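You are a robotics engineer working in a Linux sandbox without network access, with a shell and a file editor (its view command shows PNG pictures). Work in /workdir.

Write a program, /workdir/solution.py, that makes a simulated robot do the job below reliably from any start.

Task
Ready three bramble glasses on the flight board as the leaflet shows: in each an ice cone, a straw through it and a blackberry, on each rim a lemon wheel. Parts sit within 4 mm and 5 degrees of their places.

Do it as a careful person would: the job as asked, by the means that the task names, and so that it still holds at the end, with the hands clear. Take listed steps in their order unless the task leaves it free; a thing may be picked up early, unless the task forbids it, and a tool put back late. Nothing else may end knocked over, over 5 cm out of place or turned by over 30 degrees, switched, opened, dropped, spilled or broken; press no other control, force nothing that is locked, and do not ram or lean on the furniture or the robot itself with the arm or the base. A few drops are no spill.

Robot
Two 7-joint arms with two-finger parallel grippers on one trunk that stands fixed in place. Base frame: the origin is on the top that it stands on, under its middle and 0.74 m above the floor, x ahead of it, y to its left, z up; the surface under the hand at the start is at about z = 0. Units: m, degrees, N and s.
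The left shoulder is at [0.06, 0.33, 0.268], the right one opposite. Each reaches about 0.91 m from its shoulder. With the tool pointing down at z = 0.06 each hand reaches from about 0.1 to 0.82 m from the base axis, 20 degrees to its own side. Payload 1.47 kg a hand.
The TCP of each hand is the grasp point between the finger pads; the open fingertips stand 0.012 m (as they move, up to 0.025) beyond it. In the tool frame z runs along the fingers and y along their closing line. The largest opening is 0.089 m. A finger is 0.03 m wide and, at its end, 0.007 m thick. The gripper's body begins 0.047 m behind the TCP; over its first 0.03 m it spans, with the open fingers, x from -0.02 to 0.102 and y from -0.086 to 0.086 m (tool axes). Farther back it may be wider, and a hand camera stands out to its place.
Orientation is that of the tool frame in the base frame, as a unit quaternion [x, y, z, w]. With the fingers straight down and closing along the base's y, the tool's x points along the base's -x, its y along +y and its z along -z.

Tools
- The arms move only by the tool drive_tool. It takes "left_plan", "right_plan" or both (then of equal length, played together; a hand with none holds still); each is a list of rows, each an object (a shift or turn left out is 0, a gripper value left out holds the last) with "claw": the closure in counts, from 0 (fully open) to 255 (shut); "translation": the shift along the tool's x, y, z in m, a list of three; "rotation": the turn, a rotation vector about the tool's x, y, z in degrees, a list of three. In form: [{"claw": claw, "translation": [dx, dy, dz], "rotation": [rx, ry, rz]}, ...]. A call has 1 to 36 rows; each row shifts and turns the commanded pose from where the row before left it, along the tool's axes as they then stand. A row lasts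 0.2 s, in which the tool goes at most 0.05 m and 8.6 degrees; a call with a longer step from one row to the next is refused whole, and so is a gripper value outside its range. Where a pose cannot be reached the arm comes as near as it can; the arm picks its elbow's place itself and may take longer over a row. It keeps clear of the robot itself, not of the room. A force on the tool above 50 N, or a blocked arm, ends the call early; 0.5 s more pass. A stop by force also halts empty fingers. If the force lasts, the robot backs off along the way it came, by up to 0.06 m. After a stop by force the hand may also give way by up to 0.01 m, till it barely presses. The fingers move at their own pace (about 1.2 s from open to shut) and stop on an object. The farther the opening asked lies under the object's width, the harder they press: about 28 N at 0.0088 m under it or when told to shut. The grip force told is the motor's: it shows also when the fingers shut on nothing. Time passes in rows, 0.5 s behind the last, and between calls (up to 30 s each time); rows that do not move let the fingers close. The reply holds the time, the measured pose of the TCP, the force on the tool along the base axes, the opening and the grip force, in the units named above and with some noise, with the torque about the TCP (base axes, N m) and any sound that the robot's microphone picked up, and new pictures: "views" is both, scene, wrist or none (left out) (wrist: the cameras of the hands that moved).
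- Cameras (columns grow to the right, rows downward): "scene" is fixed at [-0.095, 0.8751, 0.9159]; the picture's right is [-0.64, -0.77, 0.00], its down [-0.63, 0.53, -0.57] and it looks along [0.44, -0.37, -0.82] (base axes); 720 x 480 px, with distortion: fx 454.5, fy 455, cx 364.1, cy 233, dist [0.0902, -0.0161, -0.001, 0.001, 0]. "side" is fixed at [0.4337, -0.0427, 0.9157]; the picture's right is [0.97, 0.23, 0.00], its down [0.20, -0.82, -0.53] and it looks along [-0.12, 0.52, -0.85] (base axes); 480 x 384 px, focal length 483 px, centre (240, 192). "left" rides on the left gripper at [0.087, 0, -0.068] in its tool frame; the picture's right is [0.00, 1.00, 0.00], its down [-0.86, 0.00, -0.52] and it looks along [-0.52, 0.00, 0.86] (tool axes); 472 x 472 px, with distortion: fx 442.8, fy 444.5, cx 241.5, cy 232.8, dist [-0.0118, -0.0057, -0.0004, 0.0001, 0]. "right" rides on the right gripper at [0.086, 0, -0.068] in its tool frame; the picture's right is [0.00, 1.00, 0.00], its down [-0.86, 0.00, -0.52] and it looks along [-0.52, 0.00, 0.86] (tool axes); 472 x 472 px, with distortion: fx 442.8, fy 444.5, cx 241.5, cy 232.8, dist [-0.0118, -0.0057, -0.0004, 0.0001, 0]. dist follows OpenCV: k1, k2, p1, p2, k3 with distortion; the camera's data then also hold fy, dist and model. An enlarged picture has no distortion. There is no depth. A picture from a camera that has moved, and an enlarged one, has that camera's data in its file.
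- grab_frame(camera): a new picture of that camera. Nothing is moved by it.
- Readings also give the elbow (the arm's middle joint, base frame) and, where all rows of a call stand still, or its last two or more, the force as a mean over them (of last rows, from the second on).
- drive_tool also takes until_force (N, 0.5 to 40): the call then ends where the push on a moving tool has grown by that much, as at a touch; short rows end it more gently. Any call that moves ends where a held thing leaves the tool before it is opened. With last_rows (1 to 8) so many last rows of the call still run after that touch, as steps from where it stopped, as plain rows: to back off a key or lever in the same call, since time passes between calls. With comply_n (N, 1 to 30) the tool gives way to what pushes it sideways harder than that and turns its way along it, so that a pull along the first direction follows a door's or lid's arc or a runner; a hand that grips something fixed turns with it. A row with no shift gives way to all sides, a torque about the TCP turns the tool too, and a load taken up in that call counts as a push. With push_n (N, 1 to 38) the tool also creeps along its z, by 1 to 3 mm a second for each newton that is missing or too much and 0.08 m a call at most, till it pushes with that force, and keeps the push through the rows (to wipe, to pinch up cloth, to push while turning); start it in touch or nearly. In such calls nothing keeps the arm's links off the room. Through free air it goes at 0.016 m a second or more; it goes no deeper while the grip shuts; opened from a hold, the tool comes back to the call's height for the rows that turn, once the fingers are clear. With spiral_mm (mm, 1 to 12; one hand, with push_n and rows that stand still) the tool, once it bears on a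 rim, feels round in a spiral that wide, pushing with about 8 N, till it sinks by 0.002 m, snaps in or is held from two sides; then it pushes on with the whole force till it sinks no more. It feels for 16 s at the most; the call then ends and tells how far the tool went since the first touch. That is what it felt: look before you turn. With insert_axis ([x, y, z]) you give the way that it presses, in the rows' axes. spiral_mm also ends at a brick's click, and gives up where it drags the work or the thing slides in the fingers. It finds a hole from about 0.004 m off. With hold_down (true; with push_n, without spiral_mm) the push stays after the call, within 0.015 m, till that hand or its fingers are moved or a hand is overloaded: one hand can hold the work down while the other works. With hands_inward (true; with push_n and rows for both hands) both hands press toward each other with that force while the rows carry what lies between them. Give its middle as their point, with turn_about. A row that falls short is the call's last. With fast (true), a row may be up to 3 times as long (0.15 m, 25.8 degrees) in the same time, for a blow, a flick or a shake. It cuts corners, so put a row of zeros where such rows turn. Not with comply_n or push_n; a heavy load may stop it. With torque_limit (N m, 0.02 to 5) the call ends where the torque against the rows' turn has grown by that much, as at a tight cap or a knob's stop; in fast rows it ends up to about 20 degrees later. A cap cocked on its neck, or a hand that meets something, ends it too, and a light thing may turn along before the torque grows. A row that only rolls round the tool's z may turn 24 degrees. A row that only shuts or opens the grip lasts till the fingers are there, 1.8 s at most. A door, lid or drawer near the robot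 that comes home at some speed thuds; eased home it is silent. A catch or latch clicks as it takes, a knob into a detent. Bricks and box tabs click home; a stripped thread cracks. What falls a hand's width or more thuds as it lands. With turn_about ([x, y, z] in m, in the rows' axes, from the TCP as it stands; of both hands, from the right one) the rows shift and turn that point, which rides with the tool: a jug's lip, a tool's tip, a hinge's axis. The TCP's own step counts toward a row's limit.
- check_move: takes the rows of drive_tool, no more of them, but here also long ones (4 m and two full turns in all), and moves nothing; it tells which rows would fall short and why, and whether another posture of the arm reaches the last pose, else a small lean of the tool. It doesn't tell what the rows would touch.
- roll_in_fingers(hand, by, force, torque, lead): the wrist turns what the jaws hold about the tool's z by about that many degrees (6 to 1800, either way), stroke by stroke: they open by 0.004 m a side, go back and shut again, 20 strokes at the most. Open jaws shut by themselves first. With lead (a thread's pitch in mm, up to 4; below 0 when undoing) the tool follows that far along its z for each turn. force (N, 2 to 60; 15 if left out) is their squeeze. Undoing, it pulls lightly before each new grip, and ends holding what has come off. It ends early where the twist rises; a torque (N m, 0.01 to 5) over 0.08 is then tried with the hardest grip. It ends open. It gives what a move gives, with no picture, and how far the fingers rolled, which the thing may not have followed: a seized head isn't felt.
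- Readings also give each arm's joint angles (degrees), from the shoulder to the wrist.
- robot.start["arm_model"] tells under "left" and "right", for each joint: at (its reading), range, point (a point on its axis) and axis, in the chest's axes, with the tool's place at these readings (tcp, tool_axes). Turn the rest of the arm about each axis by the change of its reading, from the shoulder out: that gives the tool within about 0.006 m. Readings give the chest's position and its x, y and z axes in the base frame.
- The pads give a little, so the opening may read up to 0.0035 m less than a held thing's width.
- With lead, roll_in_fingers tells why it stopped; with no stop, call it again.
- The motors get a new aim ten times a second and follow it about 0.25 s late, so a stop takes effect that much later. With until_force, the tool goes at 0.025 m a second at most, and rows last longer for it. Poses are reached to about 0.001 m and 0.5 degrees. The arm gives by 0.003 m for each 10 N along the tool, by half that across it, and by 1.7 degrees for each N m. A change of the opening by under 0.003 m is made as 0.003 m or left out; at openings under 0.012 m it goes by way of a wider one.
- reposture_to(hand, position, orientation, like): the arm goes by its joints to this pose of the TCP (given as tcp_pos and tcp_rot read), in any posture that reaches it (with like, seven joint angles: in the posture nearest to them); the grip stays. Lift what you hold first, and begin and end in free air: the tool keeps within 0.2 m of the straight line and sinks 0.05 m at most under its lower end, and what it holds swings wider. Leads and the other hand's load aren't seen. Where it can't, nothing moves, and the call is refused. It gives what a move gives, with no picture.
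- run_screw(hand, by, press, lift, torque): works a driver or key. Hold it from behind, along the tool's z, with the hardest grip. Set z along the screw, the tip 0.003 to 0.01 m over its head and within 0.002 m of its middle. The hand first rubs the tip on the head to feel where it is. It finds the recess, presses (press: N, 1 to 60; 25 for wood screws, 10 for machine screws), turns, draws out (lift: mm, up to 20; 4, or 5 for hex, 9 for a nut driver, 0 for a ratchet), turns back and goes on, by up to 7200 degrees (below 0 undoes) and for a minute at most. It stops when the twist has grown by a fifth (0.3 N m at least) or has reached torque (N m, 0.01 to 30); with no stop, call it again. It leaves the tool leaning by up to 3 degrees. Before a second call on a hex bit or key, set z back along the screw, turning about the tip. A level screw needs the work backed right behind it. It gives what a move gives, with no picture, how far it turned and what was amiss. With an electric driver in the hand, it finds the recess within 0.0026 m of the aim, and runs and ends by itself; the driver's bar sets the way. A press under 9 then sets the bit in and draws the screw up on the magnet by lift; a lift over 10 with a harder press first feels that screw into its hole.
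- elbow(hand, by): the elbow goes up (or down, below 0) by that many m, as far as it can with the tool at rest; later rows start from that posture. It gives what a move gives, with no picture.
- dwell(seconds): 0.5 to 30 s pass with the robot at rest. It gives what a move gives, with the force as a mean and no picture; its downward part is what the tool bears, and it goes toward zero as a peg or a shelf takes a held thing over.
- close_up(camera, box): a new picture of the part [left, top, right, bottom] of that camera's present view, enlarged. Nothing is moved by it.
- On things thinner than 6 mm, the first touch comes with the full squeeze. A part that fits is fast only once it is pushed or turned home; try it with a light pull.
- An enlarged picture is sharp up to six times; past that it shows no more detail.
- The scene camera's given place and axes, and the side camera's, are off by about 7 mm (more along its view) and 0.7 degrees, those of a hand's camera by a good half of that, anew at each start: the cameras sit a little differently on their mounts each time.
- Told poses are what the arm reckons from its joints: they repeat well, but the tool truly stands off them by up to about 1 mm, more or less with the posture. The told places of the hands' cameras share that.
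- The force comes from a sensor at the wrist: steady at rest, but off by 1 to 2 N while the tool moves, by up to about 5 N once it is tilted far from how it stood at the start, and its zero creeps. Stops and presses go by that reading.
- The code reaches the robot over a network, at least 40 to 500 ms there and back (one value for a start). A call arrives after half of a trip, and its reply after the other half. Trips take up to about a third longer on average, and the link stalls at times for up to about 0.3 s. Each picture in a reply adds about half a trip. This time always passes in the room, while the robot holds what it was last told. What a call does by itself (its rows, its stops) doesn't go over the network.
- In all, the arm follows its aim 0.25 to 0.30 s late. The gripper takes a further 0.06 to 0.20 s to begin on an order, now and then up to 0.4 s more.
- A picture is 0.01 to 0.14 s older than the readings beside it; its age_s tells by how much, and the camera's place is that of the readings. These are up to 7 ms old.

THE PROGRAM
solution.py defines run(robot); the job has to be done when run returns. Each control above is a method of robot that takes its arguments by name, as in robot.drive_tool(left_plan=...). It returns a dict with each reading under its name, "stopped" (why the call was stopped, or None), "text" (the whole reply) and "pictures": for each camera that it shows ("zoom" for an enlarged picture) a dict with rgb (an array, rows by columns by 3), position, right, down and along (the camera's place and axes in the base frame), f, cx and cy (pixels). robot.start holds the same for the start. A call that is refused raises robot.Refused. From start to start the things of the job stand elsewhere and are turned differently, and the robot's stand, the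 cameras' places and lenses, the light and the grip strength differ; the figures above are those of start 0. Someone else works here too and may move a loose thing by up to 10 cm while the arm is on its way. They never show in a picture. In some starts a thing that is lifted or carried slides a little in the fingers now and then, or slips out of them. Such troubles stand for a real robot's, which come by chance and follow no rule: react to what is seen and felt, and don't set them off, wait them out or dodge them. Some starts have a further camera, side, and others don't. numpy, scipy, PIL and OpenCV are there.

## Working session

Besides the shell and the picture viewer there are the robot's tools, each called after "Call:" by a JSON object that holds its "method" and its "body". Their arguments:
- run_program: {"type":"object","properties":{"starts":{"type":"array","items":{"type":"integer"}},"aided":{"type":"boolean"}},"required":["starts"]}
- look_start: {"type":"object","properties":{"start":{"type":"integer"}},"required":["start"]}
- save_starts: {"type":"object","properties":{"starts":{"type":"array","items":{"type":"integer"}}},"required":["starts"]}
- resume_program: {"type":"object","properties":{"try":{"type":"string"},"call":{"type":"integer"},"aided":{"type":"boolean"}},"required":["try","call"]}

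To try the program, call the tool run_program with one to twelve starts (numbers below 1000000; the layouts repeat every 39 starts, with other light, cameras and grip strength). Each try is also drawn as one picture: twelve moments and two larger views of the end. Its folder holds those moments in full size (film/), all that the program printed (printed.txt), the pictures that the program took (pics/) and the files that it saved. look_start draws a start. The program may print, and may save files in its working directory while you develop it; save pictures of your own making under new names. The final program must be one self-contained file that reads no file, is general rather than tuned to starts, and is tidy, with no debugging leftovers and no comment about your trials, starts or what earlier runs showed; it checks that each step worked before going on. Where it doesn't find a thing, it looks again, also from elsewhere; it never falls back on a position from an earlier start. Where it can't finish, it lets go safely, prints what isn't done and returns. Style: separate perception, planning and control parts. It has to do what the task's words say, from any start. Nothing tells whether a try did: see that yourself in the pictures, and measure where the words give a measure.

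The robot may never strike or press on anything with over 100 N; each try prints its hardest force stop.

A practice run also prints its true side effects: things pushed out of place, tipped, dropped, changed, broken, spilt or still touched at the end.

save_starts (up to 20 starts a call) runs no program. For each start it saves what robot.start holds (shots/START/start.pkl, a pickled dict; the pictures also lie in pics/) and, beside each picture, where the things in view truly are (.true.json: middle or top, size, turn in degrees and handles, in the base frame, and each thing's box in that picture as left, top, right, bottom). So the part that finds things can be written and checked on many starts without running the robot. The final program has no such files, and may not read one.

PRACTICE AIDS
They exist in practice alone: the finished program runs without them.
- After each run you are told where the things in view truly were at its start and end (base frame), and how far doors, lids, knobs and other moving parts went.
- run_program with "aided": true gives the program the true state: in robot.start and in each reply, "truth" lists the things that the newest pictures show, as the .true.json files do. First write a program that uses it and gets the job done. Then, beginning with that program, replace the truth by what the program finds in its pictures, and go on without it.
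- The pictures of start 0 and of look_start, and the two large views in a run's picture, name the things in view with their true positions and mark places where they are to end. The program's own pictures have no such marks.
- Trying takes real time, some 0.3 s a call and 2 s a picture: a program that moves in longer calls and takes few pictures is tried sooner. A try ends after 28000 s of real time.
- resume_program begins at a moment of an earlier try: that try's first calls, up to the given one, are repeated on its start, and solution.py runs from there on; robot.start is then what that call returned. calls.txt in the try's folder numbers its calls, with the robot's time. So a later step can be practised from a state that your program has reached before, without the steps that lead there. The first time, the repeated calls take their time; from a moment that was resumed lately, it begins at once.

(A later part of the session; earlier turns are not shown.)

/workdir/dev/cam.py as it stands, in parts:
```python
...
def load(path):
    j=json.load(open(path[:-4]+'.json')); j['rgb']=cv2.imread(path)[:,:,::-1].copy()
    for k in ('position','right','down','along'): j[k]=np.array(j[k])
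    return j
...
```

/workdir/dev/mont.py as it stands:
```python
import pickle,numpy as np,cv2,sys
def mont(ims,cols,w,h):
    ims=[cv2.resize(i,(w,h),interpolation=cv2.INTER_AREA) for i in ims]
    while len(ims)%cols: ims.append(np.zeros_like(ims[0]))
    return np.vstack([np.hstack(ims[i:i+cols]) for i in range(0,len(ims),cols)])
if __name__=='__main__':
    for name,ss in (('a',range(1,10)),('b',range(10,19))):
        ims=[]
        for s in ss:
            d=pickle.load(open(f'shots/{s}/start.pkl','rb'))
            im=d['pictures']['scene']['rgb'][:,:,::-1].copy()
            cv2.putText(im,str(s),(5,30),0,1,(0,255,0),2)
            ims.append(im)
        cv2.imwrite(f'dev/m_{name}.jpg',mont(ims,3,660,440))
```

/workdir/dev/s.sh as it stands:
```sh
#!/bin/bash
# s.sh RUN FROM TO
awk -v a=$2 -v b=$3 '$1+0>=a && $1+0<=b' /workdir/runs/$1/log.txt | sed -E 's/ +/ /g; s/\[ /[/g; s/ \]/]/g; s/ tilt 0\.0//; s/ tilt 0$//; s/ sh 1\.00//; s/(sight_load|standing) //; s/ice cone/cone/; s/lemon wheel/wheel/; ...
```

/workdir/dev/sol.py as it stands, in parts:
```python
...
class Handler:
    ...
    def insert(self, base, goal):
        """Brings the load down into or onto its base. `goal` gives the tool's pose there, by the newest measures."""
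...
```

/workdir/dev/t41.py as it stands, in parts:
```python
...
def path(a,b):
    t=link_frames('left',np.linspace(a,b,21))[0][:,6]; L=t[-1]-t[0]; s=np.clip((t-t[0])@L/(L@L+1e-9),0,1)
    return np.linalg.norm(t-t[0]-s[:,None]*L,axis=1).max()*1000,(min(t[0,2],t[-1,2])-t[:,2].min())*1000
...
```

Call:
{"method": "run_program", "body": {"starts": [127,129,130,131,132,133,134,135], "aided": true}}

```text
start 127: the program ran to its end; ended at 1652 s after 1277 calls; force stops 0; side effects: none; picture: runs/095_start127/film.png
truly, at the start (base frame, m): flight board middle [0.291, 0.016, 0.009], turned -103.0 degrees; serving glass middle [0.085, 0.206, 0.048], turned 173.0 degrees; ice cone middle [0.268, -0.225, 0.054], turned -89.0 degrees; purple straw middle [0.231, -0.319, 0.088], turned -99.0 degrees; garnish blackberry middle [0.461, -0.006, 0.013], turned -15.0 degrees; lemon wheel middle [0.469, 0.164, 0.032], turned -17.0 degrees; serving glass middle [0.427, 0.394, 0.048], turned 110.0 degrees; ice cone middle [0.358, -0.224, 0.054], turned -19.0 degrees; purple straw middle [0.275, -0.326, 0.088], turned -99.0 degrees; garnish blackberry middle [0.456, -0.051, 0.013], turned -6.0 degrees; lemon wheel middle [0.456, 0.121, 0.032], turned -17.0 degrees; serving glass middle [0.246, 0.358, 0.048], turned 73.0 degrees; ice cone middle [0.448, -0.222, 0.054], turned 51.0 degrees; purple straw middle [0.32, -0.334, 0.088], turned -99.0 degrees; garnish blackberry middle [0.452, -0.097, 0.013], turned 3.0 degrees; lemon wheel middle [0.443, 0.078, 0.032], turned -17.0 degrees
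truly, at the end (base frame, m): flight board middle [0.291, 0.016, 0.009], turned -103.0 degrees; serving glass middle [0.292, 0.016, 0.059], turned 173.0 degrees; ice cone middle [0.291, 0.016, 0.076], turned -58.0 degrees; purple straw middle [0.316, 0.124, 0.106], turned -37.0 degrees; garnish blackberry middle [0.298, 0.141, 0.086], turned 48.0 degrees; lemon wheel middle [0.28, -0.127, 0.105], turned -69.0 degrees; serving glass middle [0.266, -0.091, 0.059], turned 50.0 degrees; ice cone middle [0.317, 0.123, 0.076], turned 32.0 degrees; purple straw middle [0.29, 0.017, 0.106], turned -6.0 degrees; garnish blackberry middle [0.273, 0.035, 0.087], turned 49.0 degrees; lemon wheel middle [0.306, -0.021, 0.105], turned -69.0 degrees; serving glass middle [0.318, 0.123, 0.059], turned 14.0 degrees; ice cone middle [0.267, -0.09, 0.076], turned 33.0 degrees; purple straw middle [0.265, -0.09, 0.106], turned -111.0 degrees; garnish blackberry middle [0.246, -0.073, 0.086], turned 47.0 degrees; lemon wheel middle [0.331, 0.086, 0.105], turned -70.0 degrees
All three glasses are ready.

start 129: the program ran to its end; ended at 3857 s after 2507 calls; force stops 0; side effects: none; picture: runs/095_start129/film.png
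truly, at the start (base frame, m): flight board middle [0.18, 0.104, 0.009], turned 97.0 degrees; serving glass middle [0.238, 0.383, 0.048], turned 102.0 degrees; ice cone middle [0.277, -0.166, 0.054], turned -96.0 degrees; purple straw middle [0.227, -0.313, 0.088], turned -91.0 degrees; garnish blackberry middle [0.453, 0.106, 0.013], turned 15.0 degrees; lemon wheel middle [0.484, 0.278, 0.032], turned -6.0 degrees; serving glass middle [0.336, 0.167, 0.048], turned 33.0 degrees; ice cone middle [0.367, -0.175, 0.054], turned -26.0 degrees; purple straw middle [0.272, -0.314, 0.088], turned -91.0 degrees; garnish blackberry middle [0.472, 0.064, 0.013], turned 24.0 degrees; lemon wheel middle [0.479, 0.234, 0.032], turned -6.0 degrees; serving glass middle [0.489, 0.414, 0.048], turned 165.0 degrees; ice cone middle [0.456, -0.185, 0.054], turned 44.0 degrees; purple straw middle [0.317, -0.315, 0.088], turned -91.0 degrees; garnish blackberry middle [0.491, 0.022, 0.013], turned 33.0 degrees; lemon wheel middle [0.475, 0.189, 0.032], turned -6.0 degrees
truly, at the end (base frame, m): flight board middle [0.18, 0.104, 0.009], turned 97.0 degrees; serving glass middle [0.166, 0.213, 0.059], turned 50.0 degrees; ice cone middle [0.166, 0.215, 0.076], turned -96.0 degrees; purple straw middle [0.165, 0.215, 0.106], turned -126.0 degrees; garnish blackberry middle [0.141, 0.222, 0.088], turned -113.0 degrees; lemon wheel middle [0.401, 0.344, 0.021], turned -90.0 degrees; serving glass middle [0.181, 0.103, 0.059], turned -45.0 degrees; ice cone middle [0.181, 0.104, 0.076], turned -7.0 degrees; purple straw middle [0.18, 0.104, 0.106], turned 22.0 degrees; garnish blackberry middle [0.157, 0.113, 0.087], turned 68.0 degrees; lemon wheel middle [0.207, 0.074, 0.105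], turned -47.0 degrees; serving glass middle [0.195, -0.006, 0.059], turned 98.0 degrees; ice cone middle [0.194, -0.006, 0.076], turned 55.0 degrees; purple straw middle [0.193, -0.006, 0.106], turned -22.0 degrees; garnish blackberry middle [0.17, 0.004, 0.086], turned 65.0 degrees; lemon wheel middle [0.192, 0.183, 0.105], turned -48.0 degrees
Not done: the lemon wheel of seat 2 is missing; the lemon wheel of seat 3 is missing.

start 130: the program ran to its end; ended at 1630 s after 1353 calls; force stops 0; side effects: none; picture: runs/095_start130/film.png
truly, at the start (base frame, m): flight board middle [0.239, 0.056, 0.009], turned 108.0 degrees; serving glass middle [0.219, 0.318, 0.048], turned -91.0 degrees; ice cone middle [0.199, -0.212, 0.054], turned -89.0 degrees; purple straw middle [0.386, -0.314, 0.088], turned -122.0 degrees; garnish blackberry middle [0.418, 0.012, 0.013], turned -18.0 degrees; lemon wheel middle [0.444, 0.174, 0.032], turned -22.0 degrees; serving glass middle [0.458, 0.285, 0.048], turned -55.0 degrees; ice cone middle [0.289, -0.21, 0.054], turned -19.0 degrees; purple straw middle [0.425, -0.338, 0.088], turned -122.0 degrees; garnish blackberry middle [0.412, -0.033, 0.013], turned -9.0 degrees; lemon wheel middle [0.427, 0.133, 0.032], turned -22.0 degrees; serving glass middle [0.38, 0.415, 0.048], turned 19.0 degrees; ice cone middle [0.379, -0.209, 0.054], turned 51.0 degrees; purple straw middle [0.463, -0.361, 0.088], turned -122.0 degrees; garnish blackberry middle [0.406, -0.079, 0.013], turned 0.0 degrees; lemon wheel middle [0.41, 0.091, 0.032], turned -22.0 degrees
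truly, at the end (base frame, m): flight board middle [0.239, 0.056, 0.009], turned 108.0 degrees; serving glass middle [0.206, 0.161, 0.059], turned -117.0 degrees; ice cone middle [0.206, 0.162, 0.076], turned -26.0 degrees; purple straw middle [0.205, 0.162, 0.106], turned 15.0 degrees; garnish blackberry middle [0.18, 0.166, 0.086], turned -103.0 degrees; lemon wheel middle [0.304, -0.071, 0.105], turned -38.0 degrees; serving glass middle [0.24, 0.056, 0.059], turned -67.0 degrees; ice cone middle [0.24, 0.056, 0.076], turned 33.0 degrees; purple straw middle [0.239, 0.055, 0.106], turned -87.0 degrees; garnish blackberry middle [0.213, 0.062, 0.086], turned 79.0 degrees; lemon wheel middle [0.272, 0.033, 0.105], turned -38.0 degrees; serving glass middle [0.273, -0.048, 0.059], turned -8.0 degrees; ice cone middle [0.273, -0.047, 0.076], turned 36.0 degrees; purple straw middle [0.272, -0.048, 0.106], turned -74.0 degrees; garnish blackberry middle [0.247, -0.043, 0.086], turned 77.0 degrees; lemon wheel middle [0.237, 0.137, 0.105], turned -39.0 degrees
All three glasses are ready.

start 131: the program ran to its end; ended at 1905 s after 1270 calls; force stops 0; side effects: none; picture: runs/095_start131/film.png
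truly, at the start (base frame, m): flight board middle [0.262, 0.025, 0.009], turned 95.0 degrees; serving glass middle [0.179, 0.263, 0.048], turned -157.0 degrees; ice cone middle [0.276, -0.234, 0.054], turned -91.0 degrees; purple straw middle [0.324, -0.343, 0.088], turned -102.0 degrees; garnish blackberry middle [0.407, 0.0, 0.013], turned -2.0 degrees; lemon wheel middle [0.385, 0.221, 0.032], turned 25.0 degrees; serving glass middle [0.532, 0.35, 0.048], turned -19.0 degrees; ice cone middle [0.366, -0.235, 0.054], turned -21.0 degrees; purple straw middle [0.368, -0.352, 0.088], turned -102.0 degrees; garnish blackberry middle [0.413, -0.046, 0.013], turned 7.0 degrees; lemon wheel middle [0.404, 0.18, 0.032], turned 25.0 degrees; serving glass middle [0.276, 0.39, 0.048], turned 153.0 degrees; ice cone middle [0.456, -0.236, 0.054], turned 49.0 degrees; purple straw middle [0.412, -0.362, 0.088], turned -102.0 degrees; garnish blackberry middle [0.419, -0.092, 0.013], turned 16.0 degrees; lemon wheel middle [0.423, 0.139, 0.032], turned 25.0 degrees
truly, at the end (base frame, m): flight board middle [0.263, 0.025, 0.009], turned 94.0 degrees; serving glass middle [0.255, 0.134, 0.059], turned 149.0 degrees; ice cone middle [0.255, 0.135, 0.076], turned -39.0 degrees; purple straw middle [0.254, 0.135, 0.106], turned 21.0 degrees; garnish blackberry middle [0.23, 0.144, 0.085], turned -111.0 degrees; lemon wheel middle [0.297, -0.114, 0.105], turned -51.0 degrees; serving glass middle [0.272, -0.085, 0.059], turned -134.0 degrees; ice cone middle [0.263, 0.026, 0.076], turned -39.0 degrees; purple straw middle [0.261, 0.025, 0.106], turned -24.0 degrees; garnish blackberry middle [0.239, 0.036, 0.086], turned 63.0 degrees; lemon wheel middle [0.279, 0.104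, 0.105], turned -50.0 degrees; serving glass middle [0.263, 0.025, 0.059], turned 69.0 degrees; ice cone middle [0.272, -0.084, 0.076], turned 83.0 degrees; purple straw middle [0.271, -0.084, 0.106], turned -55.0 degrees; garnish blackberry middle [0.247, -0.075, 0.085], turned 66.0 degrees; lemon wheel middle [0.288, -0.005, 0.105], turned -51.0 degrees
All three glasses are ready.

start 132: the program ran to its end; ended at 1459 s after 1195 calls; force stops 0; side effects: none; picture: runs/095_start132/film.png
truly, at the start (base frame, m): flight board middle [0.287, 0.066, 0.009], turned -96.0 degrees; serving glass middle [0.118, 0.153, 0.048], turned -101.0 degrees; ice cone middle [0.188, -0.171, 0.054], turned -91.0 degrees; purple straw middle [0.35, -0.301, 0.088], turned -97.0 degrees; garnish blackberry middle [0.41, 0.036, 0.013], turned -10.0 degrees; lemon wheel middle [0.415, 0.201, 0.032], turned -7.0 degrees; serving glass middle [0.221, 0.326, 0.048], turned 87.0 degrees; ice cone middle [0.278, -0.173, 0.054], turned -21.0 degrees; purple straw middle [0.394, -0.306, 0.088], turned -97.0 degrees; garnish blackberry middle [0.41, -0.01, 0.013], turned -1.0 degrees; lemon wheel middle [0.41, 0.156, 0.032], turned -7.0 degrees; serving glass middle [0.467, 0.372, 0.048], turned -26.0 degrees; ice cone middle [0.368, -0.174, 0.054], turned 49.0 degrees; purple straw middle [0.439, -0.311, 0.088], turned -97.0 degrees; garnish blackberry middle [0.41, -0.056, 0.013], turned 8.0 degrees; lemon wheel middle [0.405, 0.112, 0.032], turned -7.0 degrees
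truly, at the end (base frame, m): flight board middle [0.287, 0.066, 0.009], turned -96.0 degrees; serving glass middle [0.288, 0.065, 0.059], turned -121.0 degrees; ice cone middle [0.276, -0.045, 0.076], turned -79.0 degrees; purple straw middle [0.297, 0.175, 0.106], turned 9.0 degrees; garnish blackberry middle [0.276, 0.19, 0.086], turned 53.0 degrees; lemon wheel middle [0.294, -0.08, 0.105], turned -61.0 degrees; serving glass middle [0.299, 0.175, 0.059], turned 41.0 degrees; ice cone middle [0.298, 0.175, 0.076], turned 41.0 degrees; purple straw middle [0.286, 0.066, 0.106], turned -156.0 degrees; garnish blackberry middle [0.266, 0.08, 0.087], turned 53.0 degrees; lemon wheel middle [0.317, 0.141, 0.105], turned -62.0 degrees; serving glass middle [0.276, -0.045, 0.059], turned -96.0 degrees; ice cone middle [0.288, 0.066, 0.076], turned 71.0 degrees; purple straw middle [0.274, -0.044, 0.106], turned -156.0 degrees; garnish blackberry middle [0.254, -0.03, 0.086], turned 52.0 degrees; lemon wheel middle [0.306, 0.031, 0.105], turned -61.0 degrees
All three glasses are ready.

start 133: the program ran to its end; ended at 1845 s after 1279 calls; force stops 0; side effects: none; picture: runs/095_start133/film.png
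truly, at the start (base frame, m): flight board middle [0.298, 0.126, 0.009], turned 85.0 degrees; serving glass middle [0.14, 0.454, 0.048], turned 129.0 degrees; ice cone middle [0.264, -0.131, 0.054], turned -89.0 degrees; purple straw middle [0.199, -0.235, 0.088], turned -100.0 degrees; garnish blackberry middle [0.45, 0.084, 0.013], turned -3.0 degrees; lemon wheel middle [0.466, 0.279, 0.032], turned -12.0 degrees; serving glass middle [0.466, 0.368, 0.048], turned 87.0 degrees; ice cone middle [0.354, -0.128, 0.054], turned -19.0 degrees; purple straw middle [0.243, -0.243, 0.088], turned -100.0 degrees; garnish blackberry middle [0.455, 0.039, 0.013], turned 6.0 degrees; lemon wheel middle [0.457, 0.235, 0.032], turned -12.0 degrees; serving glass middle [0.384, 0.532, 0.048], turned -168.0 degrees; ice cone middle [0.444, -0.126, 0.054], turned 51.0 degrees; purple straw middle [0.288, -0.251, 0.088], turned -100.0 degrees; garnish blackberry middle [0.461, -0.007, 0.013], turned 15.0 degrees; lemon wheel middle [0.448, 0.191, 0.032], turned -12.0 degrees
truly, at the end (base frame, m): flight board middle [0.298, 0.126, 0.009], turned 84.0 degrees; serving glass middle [0.297, 0.125, 0.059], turned 33.0 degrees; ice cone middle [0.297, 0.126, 0.076], turned -48.0 degrees; purple straw middle [0.296, 0.126, 0.106], turned -67.0 degrees; garnish blackberry middle [0.288, 0.251, 0.086], turned 52.0 degrees; lemon wheel middle [0.307, -0.017, 0.105], turned -62.0 degrees; serving glass middle [0.31, 0.235, 0.059], turned 79.0 degrees; ice cone middle [0.31, 0.236, 0.076], turned 9.0 degrees; purple straw middle [0.308, 0.236, 0.106], turned -44.0 degrees; garnish blackberry middle [0.275, 0.139, 0.087], turned 58.0 degrees; lemon wheel middle [0.316, 0.091, 0.105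], turned -61.0 degrees; serving glass middle [0.288, 0.016, 0.059], turned 111.0 degrees; ice cone middle [0.288, 0.017, 0.076], turned 71.0 degrees; purple straw middle [0.287, 0.017, 0.106], turned -95.0 degrees; garnish blackberry middle [0.265, 0.032, 0.085], turned 55.0 degrees; lemon wheel middle [0.329, 0.202, 0.105], turned -61.0 degrees
All three glasses are ready.

start 134: the program ran to its end; ended at 1524 s after 1178 calls; force stops 0; side effects: none; picture: runs/095_start134/film.png
truly, at the start (base frame, m): flight board middle [0.214, 0.549, 0.009], turned 23.0 degrees; serving glass middle [0.265, 0.783, 0.048], turned 107.0 degrees; ice cone middle [0.284, 0.284, 0.054], turned -87.0 degrees; purple straw middle [0.245, 0.13, 0.088], turned -72.0 degrees; garnish blackberry middle [0.461, 0.491, 0.013], turned -7.0 degrees; lemon wheel middle [0.447, 0.661, 0.032], turned 6.0 degrees; serving glass middle [0.468, 0.771, 0.048], turned -139.0 degrees; ice cone middle [0.374, 0.289, 0.054], turned -17.0 degrees; purple straw middle [0.288, 0.144, 0.088], turned -72.0 degrees; garnish blackberry middle [0.464, 0.445, 0.013], turned 2.0 degrees; lemon wheel middle [0.452, 0.617, 0.032], turned 6.0 degrees; serving glass middle [0.505, 0.897, 0.048], turned 98.0 degrees; ice cone middle [0.464, 0.294, 0.054], turned 53.0 degrees; purple straw middle [0.331, 0.158, 0.088], turned -72.0 degrees; garnish blackberry middle [0.467, 0.399, 0.013], turned 11.0 degrees; lemon wheel middle [0.457, 0.572, 0.032], turned 6.0 degrees
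truly, at the end (base frame, m): flight board middle [0.214, 0.549, 0.009], turned 23.0 degrees; serving glass middle [0.112, 0.508, 0.059], turned 77.0 degrees; ice cone middle [0.111, 0.507, 0.076], turned -20.0 degrees; purple straw middle [0.112, 0.506, 0.106], turned -8.0 degrees; lemon wheel middle [0.338, 0.625, 0.105], turned 57.0 degrees; serving glass middle [0.214, 0.55, 0.059], turned -158.0 degrees; ice cone middle [0.215, 0.55, 0.076], turned 9.0 degrees; purple straw middle [0.317, 0.591, 0.106], turned -4.0 degrees; garnish blackberry middle [0.212, 0.524, 0.084], turned -11.0 degrees; lemon wheel middle [0.235, 0.583, 0.105], turned 57.0 degrees; serving glass middle [0.316, 0.592, 0.059], turned 61.0 degrees; ice cone middle [0.317, 0.592, 0.076], turned 98.0 degrees; purple straw middle [0.215, 0.548, 0.106], turned -6.0 degrees; garnish blackberry middle [0.314, 0.566, 0.086], turned -5.0 degrees; lemon wheel middle [0.133, 0.54, 0.105], turned 57.0 degrees; orange house bottle middle [0.3, -0.465, 0.075], turned -80.0 degrees
All three glasses are ready.

start 135: the program ran to its end; ended at 2384 s after 1474 calls; force stops 0; side effects: none; picture: runs/095_start135/film.png
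truly, at the start (base frame, m): flight board middle [0.232, 0.288, 0.009], turned -87.0 degrees; ice cone middle [0.242, 0.016, 0.054], turned -83.0 degrees; purple straw middle [0.219, -0.086, 0.088], turned -92.0 degrees; garnish blackberry middle [0.428, 0.238, 0.013], turned -32.0 degrees; lemon wheel middle [0.365, 0.477, 0.032], turned 4.0 degrees; serving glass middle [0.38, 0.576, 0.048], turned 35.0 degrees; ice cone middle [0.331, 0.028, 0.054], turned -13.0 degrees; purple straw middle [0.263, -0.088, 0.088], turned -92.0 degrees; garnish blackberry middle [0.411, 0.196, 0.013], turned -23.0 degrees; lemon wheel middle [0.369, 0.432, 0.032], turned 4.0 degrees; serving glass middle [0.218, 0.651, 0.048], turned -105.0 degrees; ice cone middle [0.421, 0.039, 0.054], turned 57.0 degrees; purple straw middle [0.308, -0.09, 0.088], turned -92.0 degrees; garnish blackberry middle [0.393, 0.153, 0.013], turned -14.0 degrees; lemon wheel middle [0.372, 0.387, 0.032], turned 4.0 degrees; freezer tray middle [0.331, 0.028, 0.006], turned -83.0 degrees
truly, at the end (base frame, m): flight board middle [0.232, 0.287, 0.009], turned -87.0 degrees; serving glass middle [0.234, 0.288, 0.059], turned -119.0 degrees; ice cone middle [0.234, 0.289, 0.076], turned -70.0 degrees; purple straw middle [0.233, 0.289, 0.106], turned -10.0 degrees; garnish blackberry middle [0.202, 0.409, 0.087], turned -116.0 degrees; lemon wheel middle [0.262, 0.147, 0.105], turned -53.0 degrees; serving glass middle [0.227, 0.398, 0.059], turned -172.0 degrees; ice cone middle [0.226, 0.399, 0.076], turned 139.0 degrees; purple straw middle [0.225, 0.398, 0.106], turned -76.0 degrees; garnish blackberry middle [0.209, 0.299, 0.087], turned -117.0 degrees; lemon wheel middle [0.25, 0.367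, 0.105], turned 127.0 degrees; serving glass middle [0.238, 0.178, 0.059], turned -147.0 degrees; ice cone middle [0.237, 0.177, 0.076], turned 109.0 degrees; purple straw middle [0.236, 0.178, 0.106], turned -76.0 degrees; garnish blackberry middle [0.214, 0.19, 0.086], turned -114.0 degrees; lemon wheel middle [0.258, 0.257, 0.105], turned -52.0 degrees
All three glasses are ready.
```

```bash
cd /workdir; dev/l.sh 095 | cut -c1-420; grep -h "closed 2[0-3]\|closed 1[6-9]" runs/095*/log.txt | grep "t=" | awk '{printf "%s/%s/%s ", $3,$5,$8}'; echo; cat runs/095*/printed.txt
```

```text
## 095_start127
113 glass 0: <129 bring a glass n/f> <147 TRUE glass ['[85 206 48] 0', '[427 394 48] 0', '[317 123 59] 0', '[25 211 48] 0']>
end t=1652 cpu 118
## 095_start129
73 glass 1: <84 bring a glass n/f> <95 EXAMINED False [213.4 76.2 47.6] tilt 96 lying> <104 TRUE glass ['[238 383 48] 0', '[356 251 48] 0', '[489 414 48] 0']>
207 glass -1: redo[0.3 -0.5 -0.6] 0
703 lemon wheel 0: redo[0.6 -0.1 0.] 0 UNSEEN ['lemon wheel'] <747 check a lemon wheel n/f> <761 EXAMINED False [483.2 278.7 31.1] tilt 20> <769 EXAMINED False [483.3 278.2 31.2] tilt 20> <789 EXAMINED False [483.4 278.1 31.3] tilt 20> <822 EXAMINED False [490. -207.2 24.2] tilt 39> <822 TRUE lemon wheel ['[484 278 32] 0', '[207 74 105] 3', '[192 183 105] 3']> ...46 more
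1598 lemon wheel -1: <1612 EXAMINED False [400.5 344. 21.] tilt 176> <1620 EXAMINED False [401. 343.5 21.] tilt 176> <1653 EXAMINED False [124.6 233.4 5.1] tilt 93 lying> <1658 EXAMINED False [163.4 202.5 -10.5] tilt 60 lying> <1658 EXAMINED False [110. 314. 2.4] tilt 114 lying> <1663 EXAMINED False [400.8 345. 21.] tilt 1> <1665 EXAMINED False [403. 332. 48.] tilt 1> ...12 more
2147 blackberry -1: redo[-0.6 -0.4 0.] 0 blackberry [0.4 -0.1 1.4] 15
2490 review: <2507 UNDONE ['the lemon wheel of seat 2 is missing', 'the lemon w>
end t=3857 cpu 544
FINAL lemon wheel [-1 0 0] 3/1 [1 0 0] 3/2 [-13 109 0] 3/2
## 095_start130
132 glass 0: <144 bring a glass n/f> <155 TRUE glass ['[206 160 59] 0', '[458 285 48] 0', '[380 415 48] 0', '[386 304 48] 0']>
end t=1630 cpu 109
## 095_start131
130 glass 0: <141 bring a glass n/f> <154 TRUE glass ['[255 134 59] 0', '[532 350 48] 0', '[276 390 48] 0', '[193 357 48] 0']>
end t=1904 cpu 107
## 095_start132
end t=1459 cpu 98
## 095_start133
end t=1844 cpu 103
## 095_start134
116 glass 0: <128 bring a glass n/f> <135 TRUE glass ['[112 508 59] 0', '[468 771 48] 0', '[505 897 48] 0', '[405 822 48] 0']>
end t=1523 cpu 83
## 095_start135
67 glass 0: <78 bring a glass n/f> <89 TRUE glass ['[135 528 48] 0', '[380 576 48] 0', '[218 651 48] 0', '[60 466 48] 0']> redo[0.9 -0.4 -1.2] 0
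end t=2383 cpu 121
22.3/1.1/-15 22.3/1.1/-30 22.3/1.4/-15 22.1/1.2/30 22.1/1.1/30 21.8/1.0/-15 22.4/1.1/30 22.8/0.8/-15 22.0/0.4/-30 22.4/1.2/30 22.4/1.1/-15 22.4/0.3/-15 22.3/1.3/-30 21.6/0.8/-15 22.3/0.6/-30 22.4/1.4/-15 22.4/1.2/-15 22.8/1.0/-30 22.4/1.4/30 22.0/1.1/-30 22.0/1.0/-30 22.1/0.9/30 22.4/1.1/-15 22.4/1.1/-15 
All three glasses are ready.
Not done: the lemon wheel of seat 2 is missing; the lemon wheel of seat 3 is missing.
All three glasses are ready.
All three glasses are ready.
All three glasses are ready.
All three glasses are ready.
All three glasses are ready.
All three glasses are ready.
```

```bash
cd /workdir && dev/s.sh 095_start129 655 765 150 | grep -v "fine\|^[0-9]* eff" | head -90
```

```text
 661 v137 inspect freely glass q 0.67 sh 0.86 moved [0.1 -0.8 -0.5] ERR [-0. -0.5 -0.5]
 661 v137 inspect freely cone q 0.49 sh 0.62 moved [0.4 -0.8 0.5] ERR [-0. -0.4 -0.3]
 661 v137 inspect freely straw q 0.63 sh 0.55 moved [1.5 -1.9 -1.1] tilt 0.4 ERR [0.1 -0.6 -1.1]
 661 MISFIT cone [-0.1 -0.2 0.2] 0 straw [1.1 -1.2 -0.6] 0 
 661 == wheel 1 t=933
 661 eff left 2.7
 661 eff right 3.5
 668 v138 approach wheel q 0.46 moved [0.5 0.4 0.] ERR [0.3 0.2 0.] tilt 0 yaw 1
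 672 v139 approach wheel q 0.46 moved [0.5 -0.2 0.] ERR [0.8 -0. 0.] tilt 0 yaw 0
 676 feel False [0.4 0.1 -0.5] [-0.8 0.1 0.6] lean -0
 679 closed 6.8 mm 2.8 N lean -0
 680 v140 take gripped wheel q 0.38 sh 0.51 moved [-0.1 0.3 -0.] ERR [0.6 0.3 -0.] tilt 0 yaw 0
 682 v141 held wheel q 0.26 sh 0.51 UNC moved [0. 0. -0.] ERR [-0.1 0.2 -0.4] tilt 0 yaw 0
 685 OFFPOSTURE [2.4 -73.6 34.7 163.3 33.5 87.6 -36.2] got [-2.7 -1.8 1.5 -0.3 1.7 1.7 -2.3]
 687 v142 held wheel q 0.43 sh 0.51 moved [-0.2 -0.2 0.8] ERR [0. -0.2 0.9] tilt 0 yaw -0
 687 v142 insert glass q 0.73 sh 0.56 moved [-0. -0.1 0.] ERR [-0.2 -0.8 0.]
 689 v143 held wheel q 0.44 sh 0.50 moved [0.1 0.1 -0.4] tilt 0.1 ERR [0.5 -0.2 -0.3] tilt 0 yaw -0
 689 v143 insert glass q 0.67 sh 0.29 moved [0.6 -0.1 0.] ERR [0.4 -0.9 0.]
 691 feel True [-0. -0.5 6.1] [-0.7 0.2 0.5] lean 0
 695 OFFPOSTURE [11.3 -72.7 30.3 158.2 25.7 93. -68.] got [-3.4 -1.8 1.8 -0.3 2. 1.7 -2.8]
 699 v145 inspect freely glass q 0.73 sh 0.79 moved [0. 0. 0.1] ERR [0.3 -0.7 0.1]
 699 v145 inspect freely wheel q 0.35 UNC moved [-0.5 -0. 0.1] tilt 0.1 ERR [0.2 -0.2 0.1] tilt 3 yaw -0
 703 v147 inspect freely glass q 0.62 sh 0.83 moved [-0.9 0.2 -2.1] ERR [-0.6 -0.5 -2.1]
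 703 v147 inspect freely wheel q 0.37 moved [-0.8 -0.4 -1.1] tilt 0.1 ERR [-0.1 -0.6 -1.1] tilt 3 yaw -0
 703 MISFIT wheel [0. -0.7 1.] 0 
 703 == wheel 0 t=989
 703 eff left 2.2
 710 v148 approach wheel q 0.48 moved [-0. -0.2 0.] ERR [0.2 -0.3 0.] tilt 0 yaw 1
 714 v149 approach wheel q 0.46 moved [0.6 0.3 0.] ERR [0.8 -0. 0.] tilt 0 yaw 1
 718 feel False [-0. 0. -0.2] [-0.6 0.1 0.3] lean -0
 721 closed 6.8 mm 2.9 N lean -0
 722 v150 take gripped wheel q 0.42 sh 0.53 moved [0. 0.3 -0.] ERR [0.8 0.3 -0.] tilt 0 yaw 1
 724 v151 held wheel q 0.25 sh 0.53 UNC moved [-0. -0. 0.] ERR [0.6 0.1 -0.2] tilt 0 yaw 1
 727 v152 held wheel q 0.42 sh 0.51 moved [0.1 0.1 0.4] tilt 0.1 ERR [0.9 -0.3 0.3] tilt 0 yaw 0
 727 v152 insert glass q 0.69 sh 0.56 moved [0.6 0.2 0.] ERR [0.6 -0.2 0.]
 731 v153 held wheel q 0.43 sh 0.51 moved [-0.2 -0.2 0.3] tilt 0.2 ERR [0.1 -0.3 0.1] tilt 0 yaw -0
 731 v153 insert glass q 0.62 sh 0.31 moved [-0.4 0.3 0.] ERR [0.2 0.1 0.]
 735 feel True [-0.1 0.1 6.4] [-0.9 0.4 0.5] lean 0
 739 OFFPOSTURE [12.2 -58.8 36.3 151.6 36.1 82.9 -92.] got [-2.6 -1.7 1.4 -0.2 1.6 1.5 -1.8]
 743 v155 inspect freely glass q 0.66 sh 0.72 moved [-0.3 0. -0.8] ERR [0. -0. -0.8]
 743 v155 inspect freely wheel q 0.32 UNC moved [-0.5 0.1 -0.8] tilt 0.5 ERR [0.3 -0.4 -0.8] tilt 3 yaw 0
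 747 v157 inspect freely glass q 0.65 sh 0.83 moved [-0.3 0.1 -1.3] ERR [-0.2 0.1 -1.3]
 747 v157 inspect freely wheel q 0.34 UNC moved [-0.4 0.1 0.1] tilt 0.2 ERR [0.4 -0.4 0.1] tilt 3 yaw 1
 747 MISFIT wheel [0.6 -0.1 0.] 0 UNSEEN ['lemon wheel']
 747 SETBACK in check Missing a wheel was not found
 753 v159 find_loose wheel q 0.22 UNC moved [-0. 0. 0.] ERR [-2.4 -1.9 -73.] tilt 3 yaw 1
 757 v161 find_loose wheel q 0.37 moved [-0. 0. 0.] ERR [-0.2 0.9 0.] tilt 0 yaw 0
 761 v163 examine fallen wheel q 0.29 UNC moved [0.3 -0.2 2.5] tilt 0.3 ERR [-0.8 0.7 -0.9] tilt 0 yaw 1
 761 EXAMINED False [483.2 278.7 31.1] tilt 20 
 762 OFFPOSTURE [13.8 -12. -8.4 126.9 11.4 57.4 -60.] got [3.6 -0.2 -3.3 0. -1. -0.3 0.7]
 765 v165 find_loose wheel q 0.35 UNC moved [-0. -0. 0.] ERR [-0.5 0.3 0.] tilt 0 yaw 2
```

```bash
cd /workdir && cat parts/23_fit.py; python3 - <<'E'
import pickle,glob,cv2,sys
sys.path.insert(0,'dev')
from mont import mont
R=pickle.load(open('runs/095_start129/rec.pkl','rb'))
fs=sorted(glob.glob('runs/095_start129/pics/*.png'),key=lambda f:int(f.split('/')[-1].split('_')[0]))
print(len(R),len(fs),fs[:6])
E
```

```text
# ======================================================================================
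# Perception: fitting outlines
# ======================================================================================

def circle(radius, z, count=48):
    return heading(np.arange(count) * 2 * np.pi / count) * radius + z * UP


def on_wheel(radius, count, y=0.0):
    return circle(radius, y, count)[:, [1, 2, 0]]


BOARD_SOLID = np.array([[x * BOARD_LENGTH, y * BOARD_WIDTH, z * BOARD_TOP]
                        for x in (-0.5, 0.5) for y in (-0.5, 0.5) for z in (-0.5, 0.5)])
CONE_SOLID = np.vstack([circle(CONE_FOOT_RADIUS, -CONE_HEIGHT / 2), circle(CONE_TOP_RADIUS, CONE_HEIGHT / 2)])
STRAW_SOLID = np.vstack([circle(STRAW_RADIUS, z * STRAW_LENGTH, 12) for z in (-0.5, 0.5)])
WHEEL_SOLID = np.vstack([circle(WHEEL_RADIUS, y * WHEEL_THICKNESS)[:, [0, 2, 1]] for y in (-0.5, 0.5)])
SPHERE = np.vstack([circle(np.cos(latitude), np.sin(latitude), 32) for latitude in np.linspace(-1.5, 1.5, 17)])
BERRY_SOLID = SPHERE * BERRY_AXES * BERRY_LOOK
GLASS_SOLID = np.vstack([circle(SEAT_RADIUS, -GLASS_HEIGHT / 2), circle(RIM_RADIUS + LIP_RADIUS, GLASS_HEIGHT / 2)])
SOLIDS = {GLASS: GLASS_SOLID, CONE: CONE_SOLID, STRAW: STRAW_SOLID, WHEEL: WHEEL_SOLID, BERRY: BERRY_SOLID}
FACES = {kind: np.unique(ConvexHull(solid).equations.round(6), axis=0) for kind, solid in SOLIDS.items()}


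@dataclass
class Trace:
    """Points of an outline in the part's frame, with their outward normals in one picture."""
    view: View
    points: np.ndarray
    normals: np.ndarray
    cues: tuple             # (channel, sign, offset): `sign` times the channel falls outward at that offset
    weight: float = 1.0

    def responses(self, pose, shifts, side=1.1):
        """How well the picture shows the outline (0 to 1) at its pixels plus `shifts` (points, k, 2); NaN if hidden."""
        points, normals, total = pose.apply(self.points), self.normals[:, None], 0
        pixels, size = self.view.project(points)[:, None] + shifts, self.view.pixel_size(points)[:, None, None]
        for channel, sign, offset in self.cues:
            image = self.view.channel(channel)
            inner, outer = (sample(image, pixels + normals * (offset / size + s)) for s in (-side, side))
            fall = np.abs(inner - outer) if sign == 0 else np.maximum(sign * (inner - outer), 0)
            total = total + fall / (fall + (0.1 if channel in MIXES else 0.25))
        return np.where(self.view.hides(points)[:, None], np.nan, total / len(self.cues))

    @property
    def weights(self):
        return np.full(len(self.points), 20 * self.weight / len(self.points))


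def ring_trace(view, pose, points, cues, weight=1.0):
    pixels = view.project(pose.apply(points))
    along = np.roll(pixels, -1, 0) - np.roll(pixels, 1, 0)
    normals = unit(along[:, ::-1] * [1, -1] + 1e-9)
    return Trace(view, points, normals * np.sign(np.sum(normals * (pixels - pixels.mean(0)))), cues, weight)


def silhouette_trace(view, pose, solid, cues, weight=1.0, count=80):
    """The outline of a convex solid; half of the points go by its length, half by its bending."""
    pixels = view.project(pose.apply(solid))
    first = cv2.convexHull(pixels.astype(np.float32), returnPoints=False)[:, 0]
    second = np.roll(first, -1)
    along = pixels[second] - pixels[first]
    length, bend = np.linalg.norm(along, axis=1), np.abs(wrap(bearing(along) - np.roll(bearing(along), 1)))
    ends = np.r_[0, np.cumsum(length / length.sum() + (bend + np.roll(bend, -1)) / (2 * bend.sum()))]
    place = np.interp((np.arange(count) + 0.5) * 2 / count, ends, np.arange(len(ends)))
    edge, share = place.astype(int), (0.1 + 0.8 * (place % 1))[:, None]
    normals = unit(along[edge, ::-1] * [1, -1] + 1e-9)
    return Trace(view, solid[first[edge]] * (1 - share) + solid[second[edge]] * share, normals, cues, weight)


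def glass_traces(view, pose):
    lip = (("grey", 1, -LIP_RADIUS), ("grey", -1, LIP_RADIUS))
    rim = circle(RIM_RADIUS, GLASS_HEIGHT / 2 - LIP_RADIUS / 2, 96)
    if pose.tilt > LYING:
        return [ring_trace(view, pose, rim, lip, 0.3),
                silhouette_trace(view, pose, GLASS_SOLID * [0.96, 0.96, 1], (("grey", 0, 0),))]
    return [ring_trace(view, pose, rim, lip)]


def cone_traces(view, pose):
    """The dark bore, as far as the funnel's lip leaves it in sight; in glare the lip and the top's edge do not show."""
    if pose.tilt > LYING:
        return [silhouette_trace(view, pose, CONE_SOLID, (("grey", 1, 0), ("grey", 0, 0), ("pale", 1, 0)))]
    top, eye = CONE_HEIGHT / 2, pose.inverse().apply(view.eye().pos)
    mouth = circle(CONE_BORE, top) + at_height(eye, 0) * FUNNEL_DEPTH / max(eye[2] - top + FUNNEL_DEPTH, 0.02)
    mouth[:, :2] *= np.minimum(1, FUNNEL_RADIUS / np.linalg.norm(mouth[:, :2], axis=1, keepdims=True))
    traces = [ring_trace(view, pose, mouth, (("grey", -1, 0),)),
              silhouette_trace(view, pose, CONE_SOLID, (("grey", 0, 0),), 0.4)]
    if not view.glares(pose.apply(circle(CONE_TOP_RADIUS - 0.002, top))):
        traces += [ring_trace(view, pose, circle(FUNNEL_RADIUS, top), (("grey", -1, 0),), 0.6),
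                   ring_trace(view, pose, circle(CONE_TOP_RADIUS, top), (("grey", 0, 0),), 0.8)]
    return traces


def straw_traces(view, pose):
    traces = [silhouette_trace(view, pose, STRAW_SOLID, (("magenta", 1, 0), ("purple", 1, 0), ("grey", -1, 0))),
              ring_trace(view, pose, circle(STRAW_BORE, STRAW_LENGTH / 2, 24), (("grey", -1, 0),), 0.5)]
    return traces[:1] if pose.tilt > LYING else traces


def wheel_traces(view, pose):
    if Part(WHEEL, pose).lying:     # its face may glare white, and its rind is lost in the shade
        face = on_wheel(WHEEL_RADIUS - 0.0005, 64, np.sign(pose.rot[2, 1]) * WHEEL_THICKNESS / 2)
        return [ring_trace(view, pose, face, (("grey", 1, 0),))]
    return [silhouette_trace(view, pose, WHEEL_SOLID, (("gold", 1, 0), ("grey", 0, 0)))]


def berry_traces(view, pose):
    return [silhouette_trace(view, pose, BERRY_SOLID, (("grey", -1, 0),))]


def board_traces(view, pose):
    seat = circle(SEAT_RADIUS, BOARD_TOP / 2)
    seats = [ring_trace(view, pose, seat + [k * SEAT_PITCH, 0, 0], (("grey", -1, 0),), 0.5) for k in (-1, 0, 1)]
    return seats + [silhouette_trace(view, pose, BOARD_SOLID, (("grey", -1, 0), ("wood", -1, 0)), count=160)]


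TRACES = {BOARD: board_traces, GLASS: glass_traces, CONE: cone_traces, STRAW: straw_traces, WHEEL: wheel_traces,
          BERRY: berry_traces}
LEAST_QUALITY = {BOARD: 0.2, GLASS: 0.28, CONE: 0.26, STRAW: 0.42, WHEEL: 0.36, BERRY: 0.35}
LEAST_SHOWN = {BOARD: 0.08, GLASS: 0.15, CONE: 0.2, STRAW: 0.2, WHEEL: 0.2, BERRY: 0.2}
STEEP_ENOUGH = 1.05     # a flatter line of sight shows neither a glass's rim nor a shift on the table well


def slide(direction, spread):
    """A freedom of a fit: a shift, with the spread to expect."""
    return np.r_[np.asarray(direction) * spread, 0, 0, 0]


def swivel(axis, spread):
    """A freedom of a fit: a turn about an axis through the fit's pivot, with the spread to expect."""
    return np.r_[0, 0, 0, np.asarray(axis) * spread]


def on_table(spread, turn=0.0):
    return [slide((1, 0, 0), spread), slide((0, 1, 0), spread)] + [swivel(UP, turn)] * (turn > 0)


@dataclass
class Fit:
    pose: Pose
    quality: float      # how well the pictures show the outline there, 0 to 1
    shown: float        # the share of the outline that the best picture has in view
    matches: list       # (trace, pixels found, weights)

    def confirms(self, kind):
        return self.shown > LEAST_SHOWN[kind] and self.quality > LEAST_QUALITY[kind]

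    def refutes(self, kind):
        """Whether the place is in view and clearly does not show the part."""
        return self.shown > LEAST_SHOWN[kind] and self.quality < 0.65 * LEAST_QUALITY[kind]


def fit_outline(traces_of, views, start, freedoms, searched=3, pivot=None):
    """Moves a pose along its freedoms till its outline lies on the edges in the pictures.

    The first `searched` freedoms are tried out over 2.5 spreads; then each point is drawn to its nearest edge."""
    freedoms, pivot = np.array(freedoms), start.pos if pivot is None else pivot
    count, searched = len(freedoms), min(searched, len(freedoms))
    views = [view for view in views if view.depth(start.pos) > 0.04]
    if not views:
        return Fit(start, 0.0, 0.0, [])

    def pose_at(x):
        twist = x @ freedoms
        turn = matrix_of(twist[3:])
        return Pose(pivot + twist[:3] + turn @ (start.pos - pivot), turn @ start.rot)

    def linearised(x):
        """The traces at x, and how their pixels move with each freedom (points, freedoms, 2)."""
        traces = [trace for view in views for trace in traces_of(view, pose_at(x))]
        poses = [pose_at(x + 0.01 * e) for e in np.vstack([np.zeros(count), np.eye(count)])]
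        pixels = [np.stack([t.view.project(pose.apply(t.points)) for pose in poses], 1) for t in traces]
        return traces, [100 * (p[:, 1:] - p[:, :1]) for p in pixels]

    x, span = np.zeros(count), np.full(searched, 2.5)
    for _ in range(3):
        traces, motions = linearised(x)
        travel = 2 * span * np.percentile(np.linalg.norm(np.concatenate(motions)[:, :searched], axis=2), 90, axis=0)
        pace = max(1.5, (np.prod(travel + 3) / 3000) ** (1 / searched))
        axes = [np.linspace(-s, s, 2 * int(t / pace / 2) + 3) for s, t in zip(span, travel)]
        trials = np.stack(np.meshgrid(*axes), -1).reshape(-1, searched)
        responses = [t.responses(pose_at(x), trials @ m[:, :searched], 0.6 + pace / 2) for t, m in zip(traces, motions)]
        score = (sum(t.weights @ np.nan_to_num(r, nan=0.15) for t, r in zip(traces, responses))
                 / sum(t.weights.sum() for t in traces))
        x[:searched] += trials[np.argmax(score - 0.003 * ((x[:searched] + trials) ** 2).sum(1))]
        span = np.minimum(span, [2.5 * (axis[1] - axis[0]) for axis in axes])
        if pace == 1.5:
            break

    steps = np.arange(-7, 7.1, 0.5)
    for windows in ((3.0, 2.5, 2.0), (2.0, 1.6, 1.6), (1.6, 1.3, 1.3, 1.3)):
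        traces, motions = linearised(x)
        normals, weights = (np.concatenate([getattr(t, name) for t in traces]) for name in ("normals", "weights"))
        pixels = np.concatenate([t.view.project(pose_at(x).apply(t.points)) for t in traces])
        slopes = np.einsum("nfp,np->nf", np.concatenate(motions), normals)
        raw = np.concatenate([t.responses(pose_at(x), t.normals[:, None] * steps[:, None]) for t in traces])
        response, change = np.nan_to_num(raw), np.zeros(count)
        for window in windows:
            pull = response ** 6 * np.exp(-0.5 * ((steps - (slopes @ change)[:, None]) / window) ** 2)
            found = (pull @ steps) / (pull.sum(1) + 1e-12)
            trust = weights * pull.max(1) ** (1 / 3) / (1 + ((found - slopes @ change) / window * 2) ** 2) / 0.3 ** 2
            change = np.linalg.solve(slopes.T * trust @ slopes + np.eye(count), slopes.T @ (trust * found) - x)
        x = x + change
    off = np.abs(steps - (slopes @ change)[:, None])
    visible = np.isfinite(raw[:, len(steps) // 2])
    sharpness = (response * (off <= 1)).max(1) - np.average(response, 1, (off >= 3.5) + 1e-9)
    quality = float(sharpness @ (weights * visible) / max(weights @ visible, 1e-6))
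    cuts = np.cumsum([len(t.points) for t in traces])[:-1]
    shown = max(part.mean() for part in np.array_split(visible, len(views)))
    return Fit(pose_at(x), quality, float(shown),
               list(zip(traces, np.split(pixels + normals * found[:, None], cuts), np.split(trust * visible, cuts))))


def fit_standing(part, views, spread):
    """Fits a part that stands where it is believed to, give or take about 2.5 times `spread`."""
    turn = {BOARD: 3 * spread, WHEEL: 0.1, BERRY: 0.2}.get(part.kind, 0.03 * part.lying)
    return fit_outline(TRACES[part.kind], views, part.pose, on_table(spread, turn))


def fit_freely(part, views, spread):
    """Fits a part that may also stand higher or lower, or lean; this takes views from two sides."""
    kind, leans = part.kind, [swivel(axis, 0.04) for axis in np.eye(3)[:2]]
    if kind is STRAW:
        freedoms = on_table(spread) + leans + [slide(UP, 0.002)]
        return fit_outline(straw_traces, views, part.pose, freedoms, 4, part.pose.apply(0.05 * UP))
    turns = {WHEEL: leans + [swivel(UP, 0.1)], BERRY: [swivel(UP, 0.3)]}.get(kind, [])
    rise = slide(UP, 2 * spread if kind is BERRY else spread)
    return fit_outline(TRACES[kind], views, part.pose, on_table(spread) + [rise] + turns)


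def grip_axes(tool):
    """The level direction in the plane of the pads, and the closing line."""
    return unit(np.cross(tool.rot[:, 1], UP)), tool.rot[:, 1]


def fit_gripped(part, view):
    """Fits a part that the fingers have closed on, while it still rests where it stood."""
    along, across = grip_axes(view.tool)
    if part.kind is STRAW:
        freedoms = [swivel(across, 0.02), swivel(along, 0.006), slide(across, 0.0005)]
        return fit_outline(straw_traces, [view], part.pose, freedoms, pivot=part.pose.apply(-STRAW_LENGTH / 2 * UP))
    freedoms = [slide(across, 0.001)] + [slide(along, 0.001)] * bool(view.slant(part.pos) < STEEP_ENOUGH)
    return fit_outline(TRACES[part.kind], [view], part.pose, freedoms)


def fit_held(part, view):
    """Fits a carried part: it may have slid, but not upward, and a straw may have swung between the pads.

    One picture does not tell how far off a small part is, so that gets only one freedom in the plane of the pads."""
    along, across = grip_axes(view.tool)
    down, level, sideways = slide(UP, 0.003), slide(along, 0.0006), slide(across, 0.0007)
    if part.lying and part.kind is not BERRY:
        choices = [[sideways]]
    elif part.kind is STRAW:
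        end_in_sight = view.shows(part.pose.apply(-STRAW_LENGTH / 2 * UP))
        swings = [swivel(across, 0.025)] * bool(end_in_sight) + [swivel(along, 0.006), sideways]
        choices = [[down] + swings, swings]
    elif part.kind is GLASS:
        choices = [[down, level, sideways], [level, sideways]]
    else:
        choices = [[down, sideways], [sideways]] if view.slant(part.pos) > 0.4 else [[sideways]]
    for freedoms in choices:
        fit = fit_outline(TRACES[part.kind], [view], part.pose, freedoms, pivot=view.tool.apply(0.015 * UP))
        if fit.pose.pos[2] < part.pos[2] + 0.0012:
            break
    return fit


539 543 ['runs/095_start129/pics/000_scene.png', 'runs/095_start129/pics/000_left.png', 'runs/095_start129/pics/000_right.png', 'runs/095_start129/pics/000_side.png', 'runs/095_start129/pics/006_left.png', 'runs/095_start129/pics/009_left.png']
```

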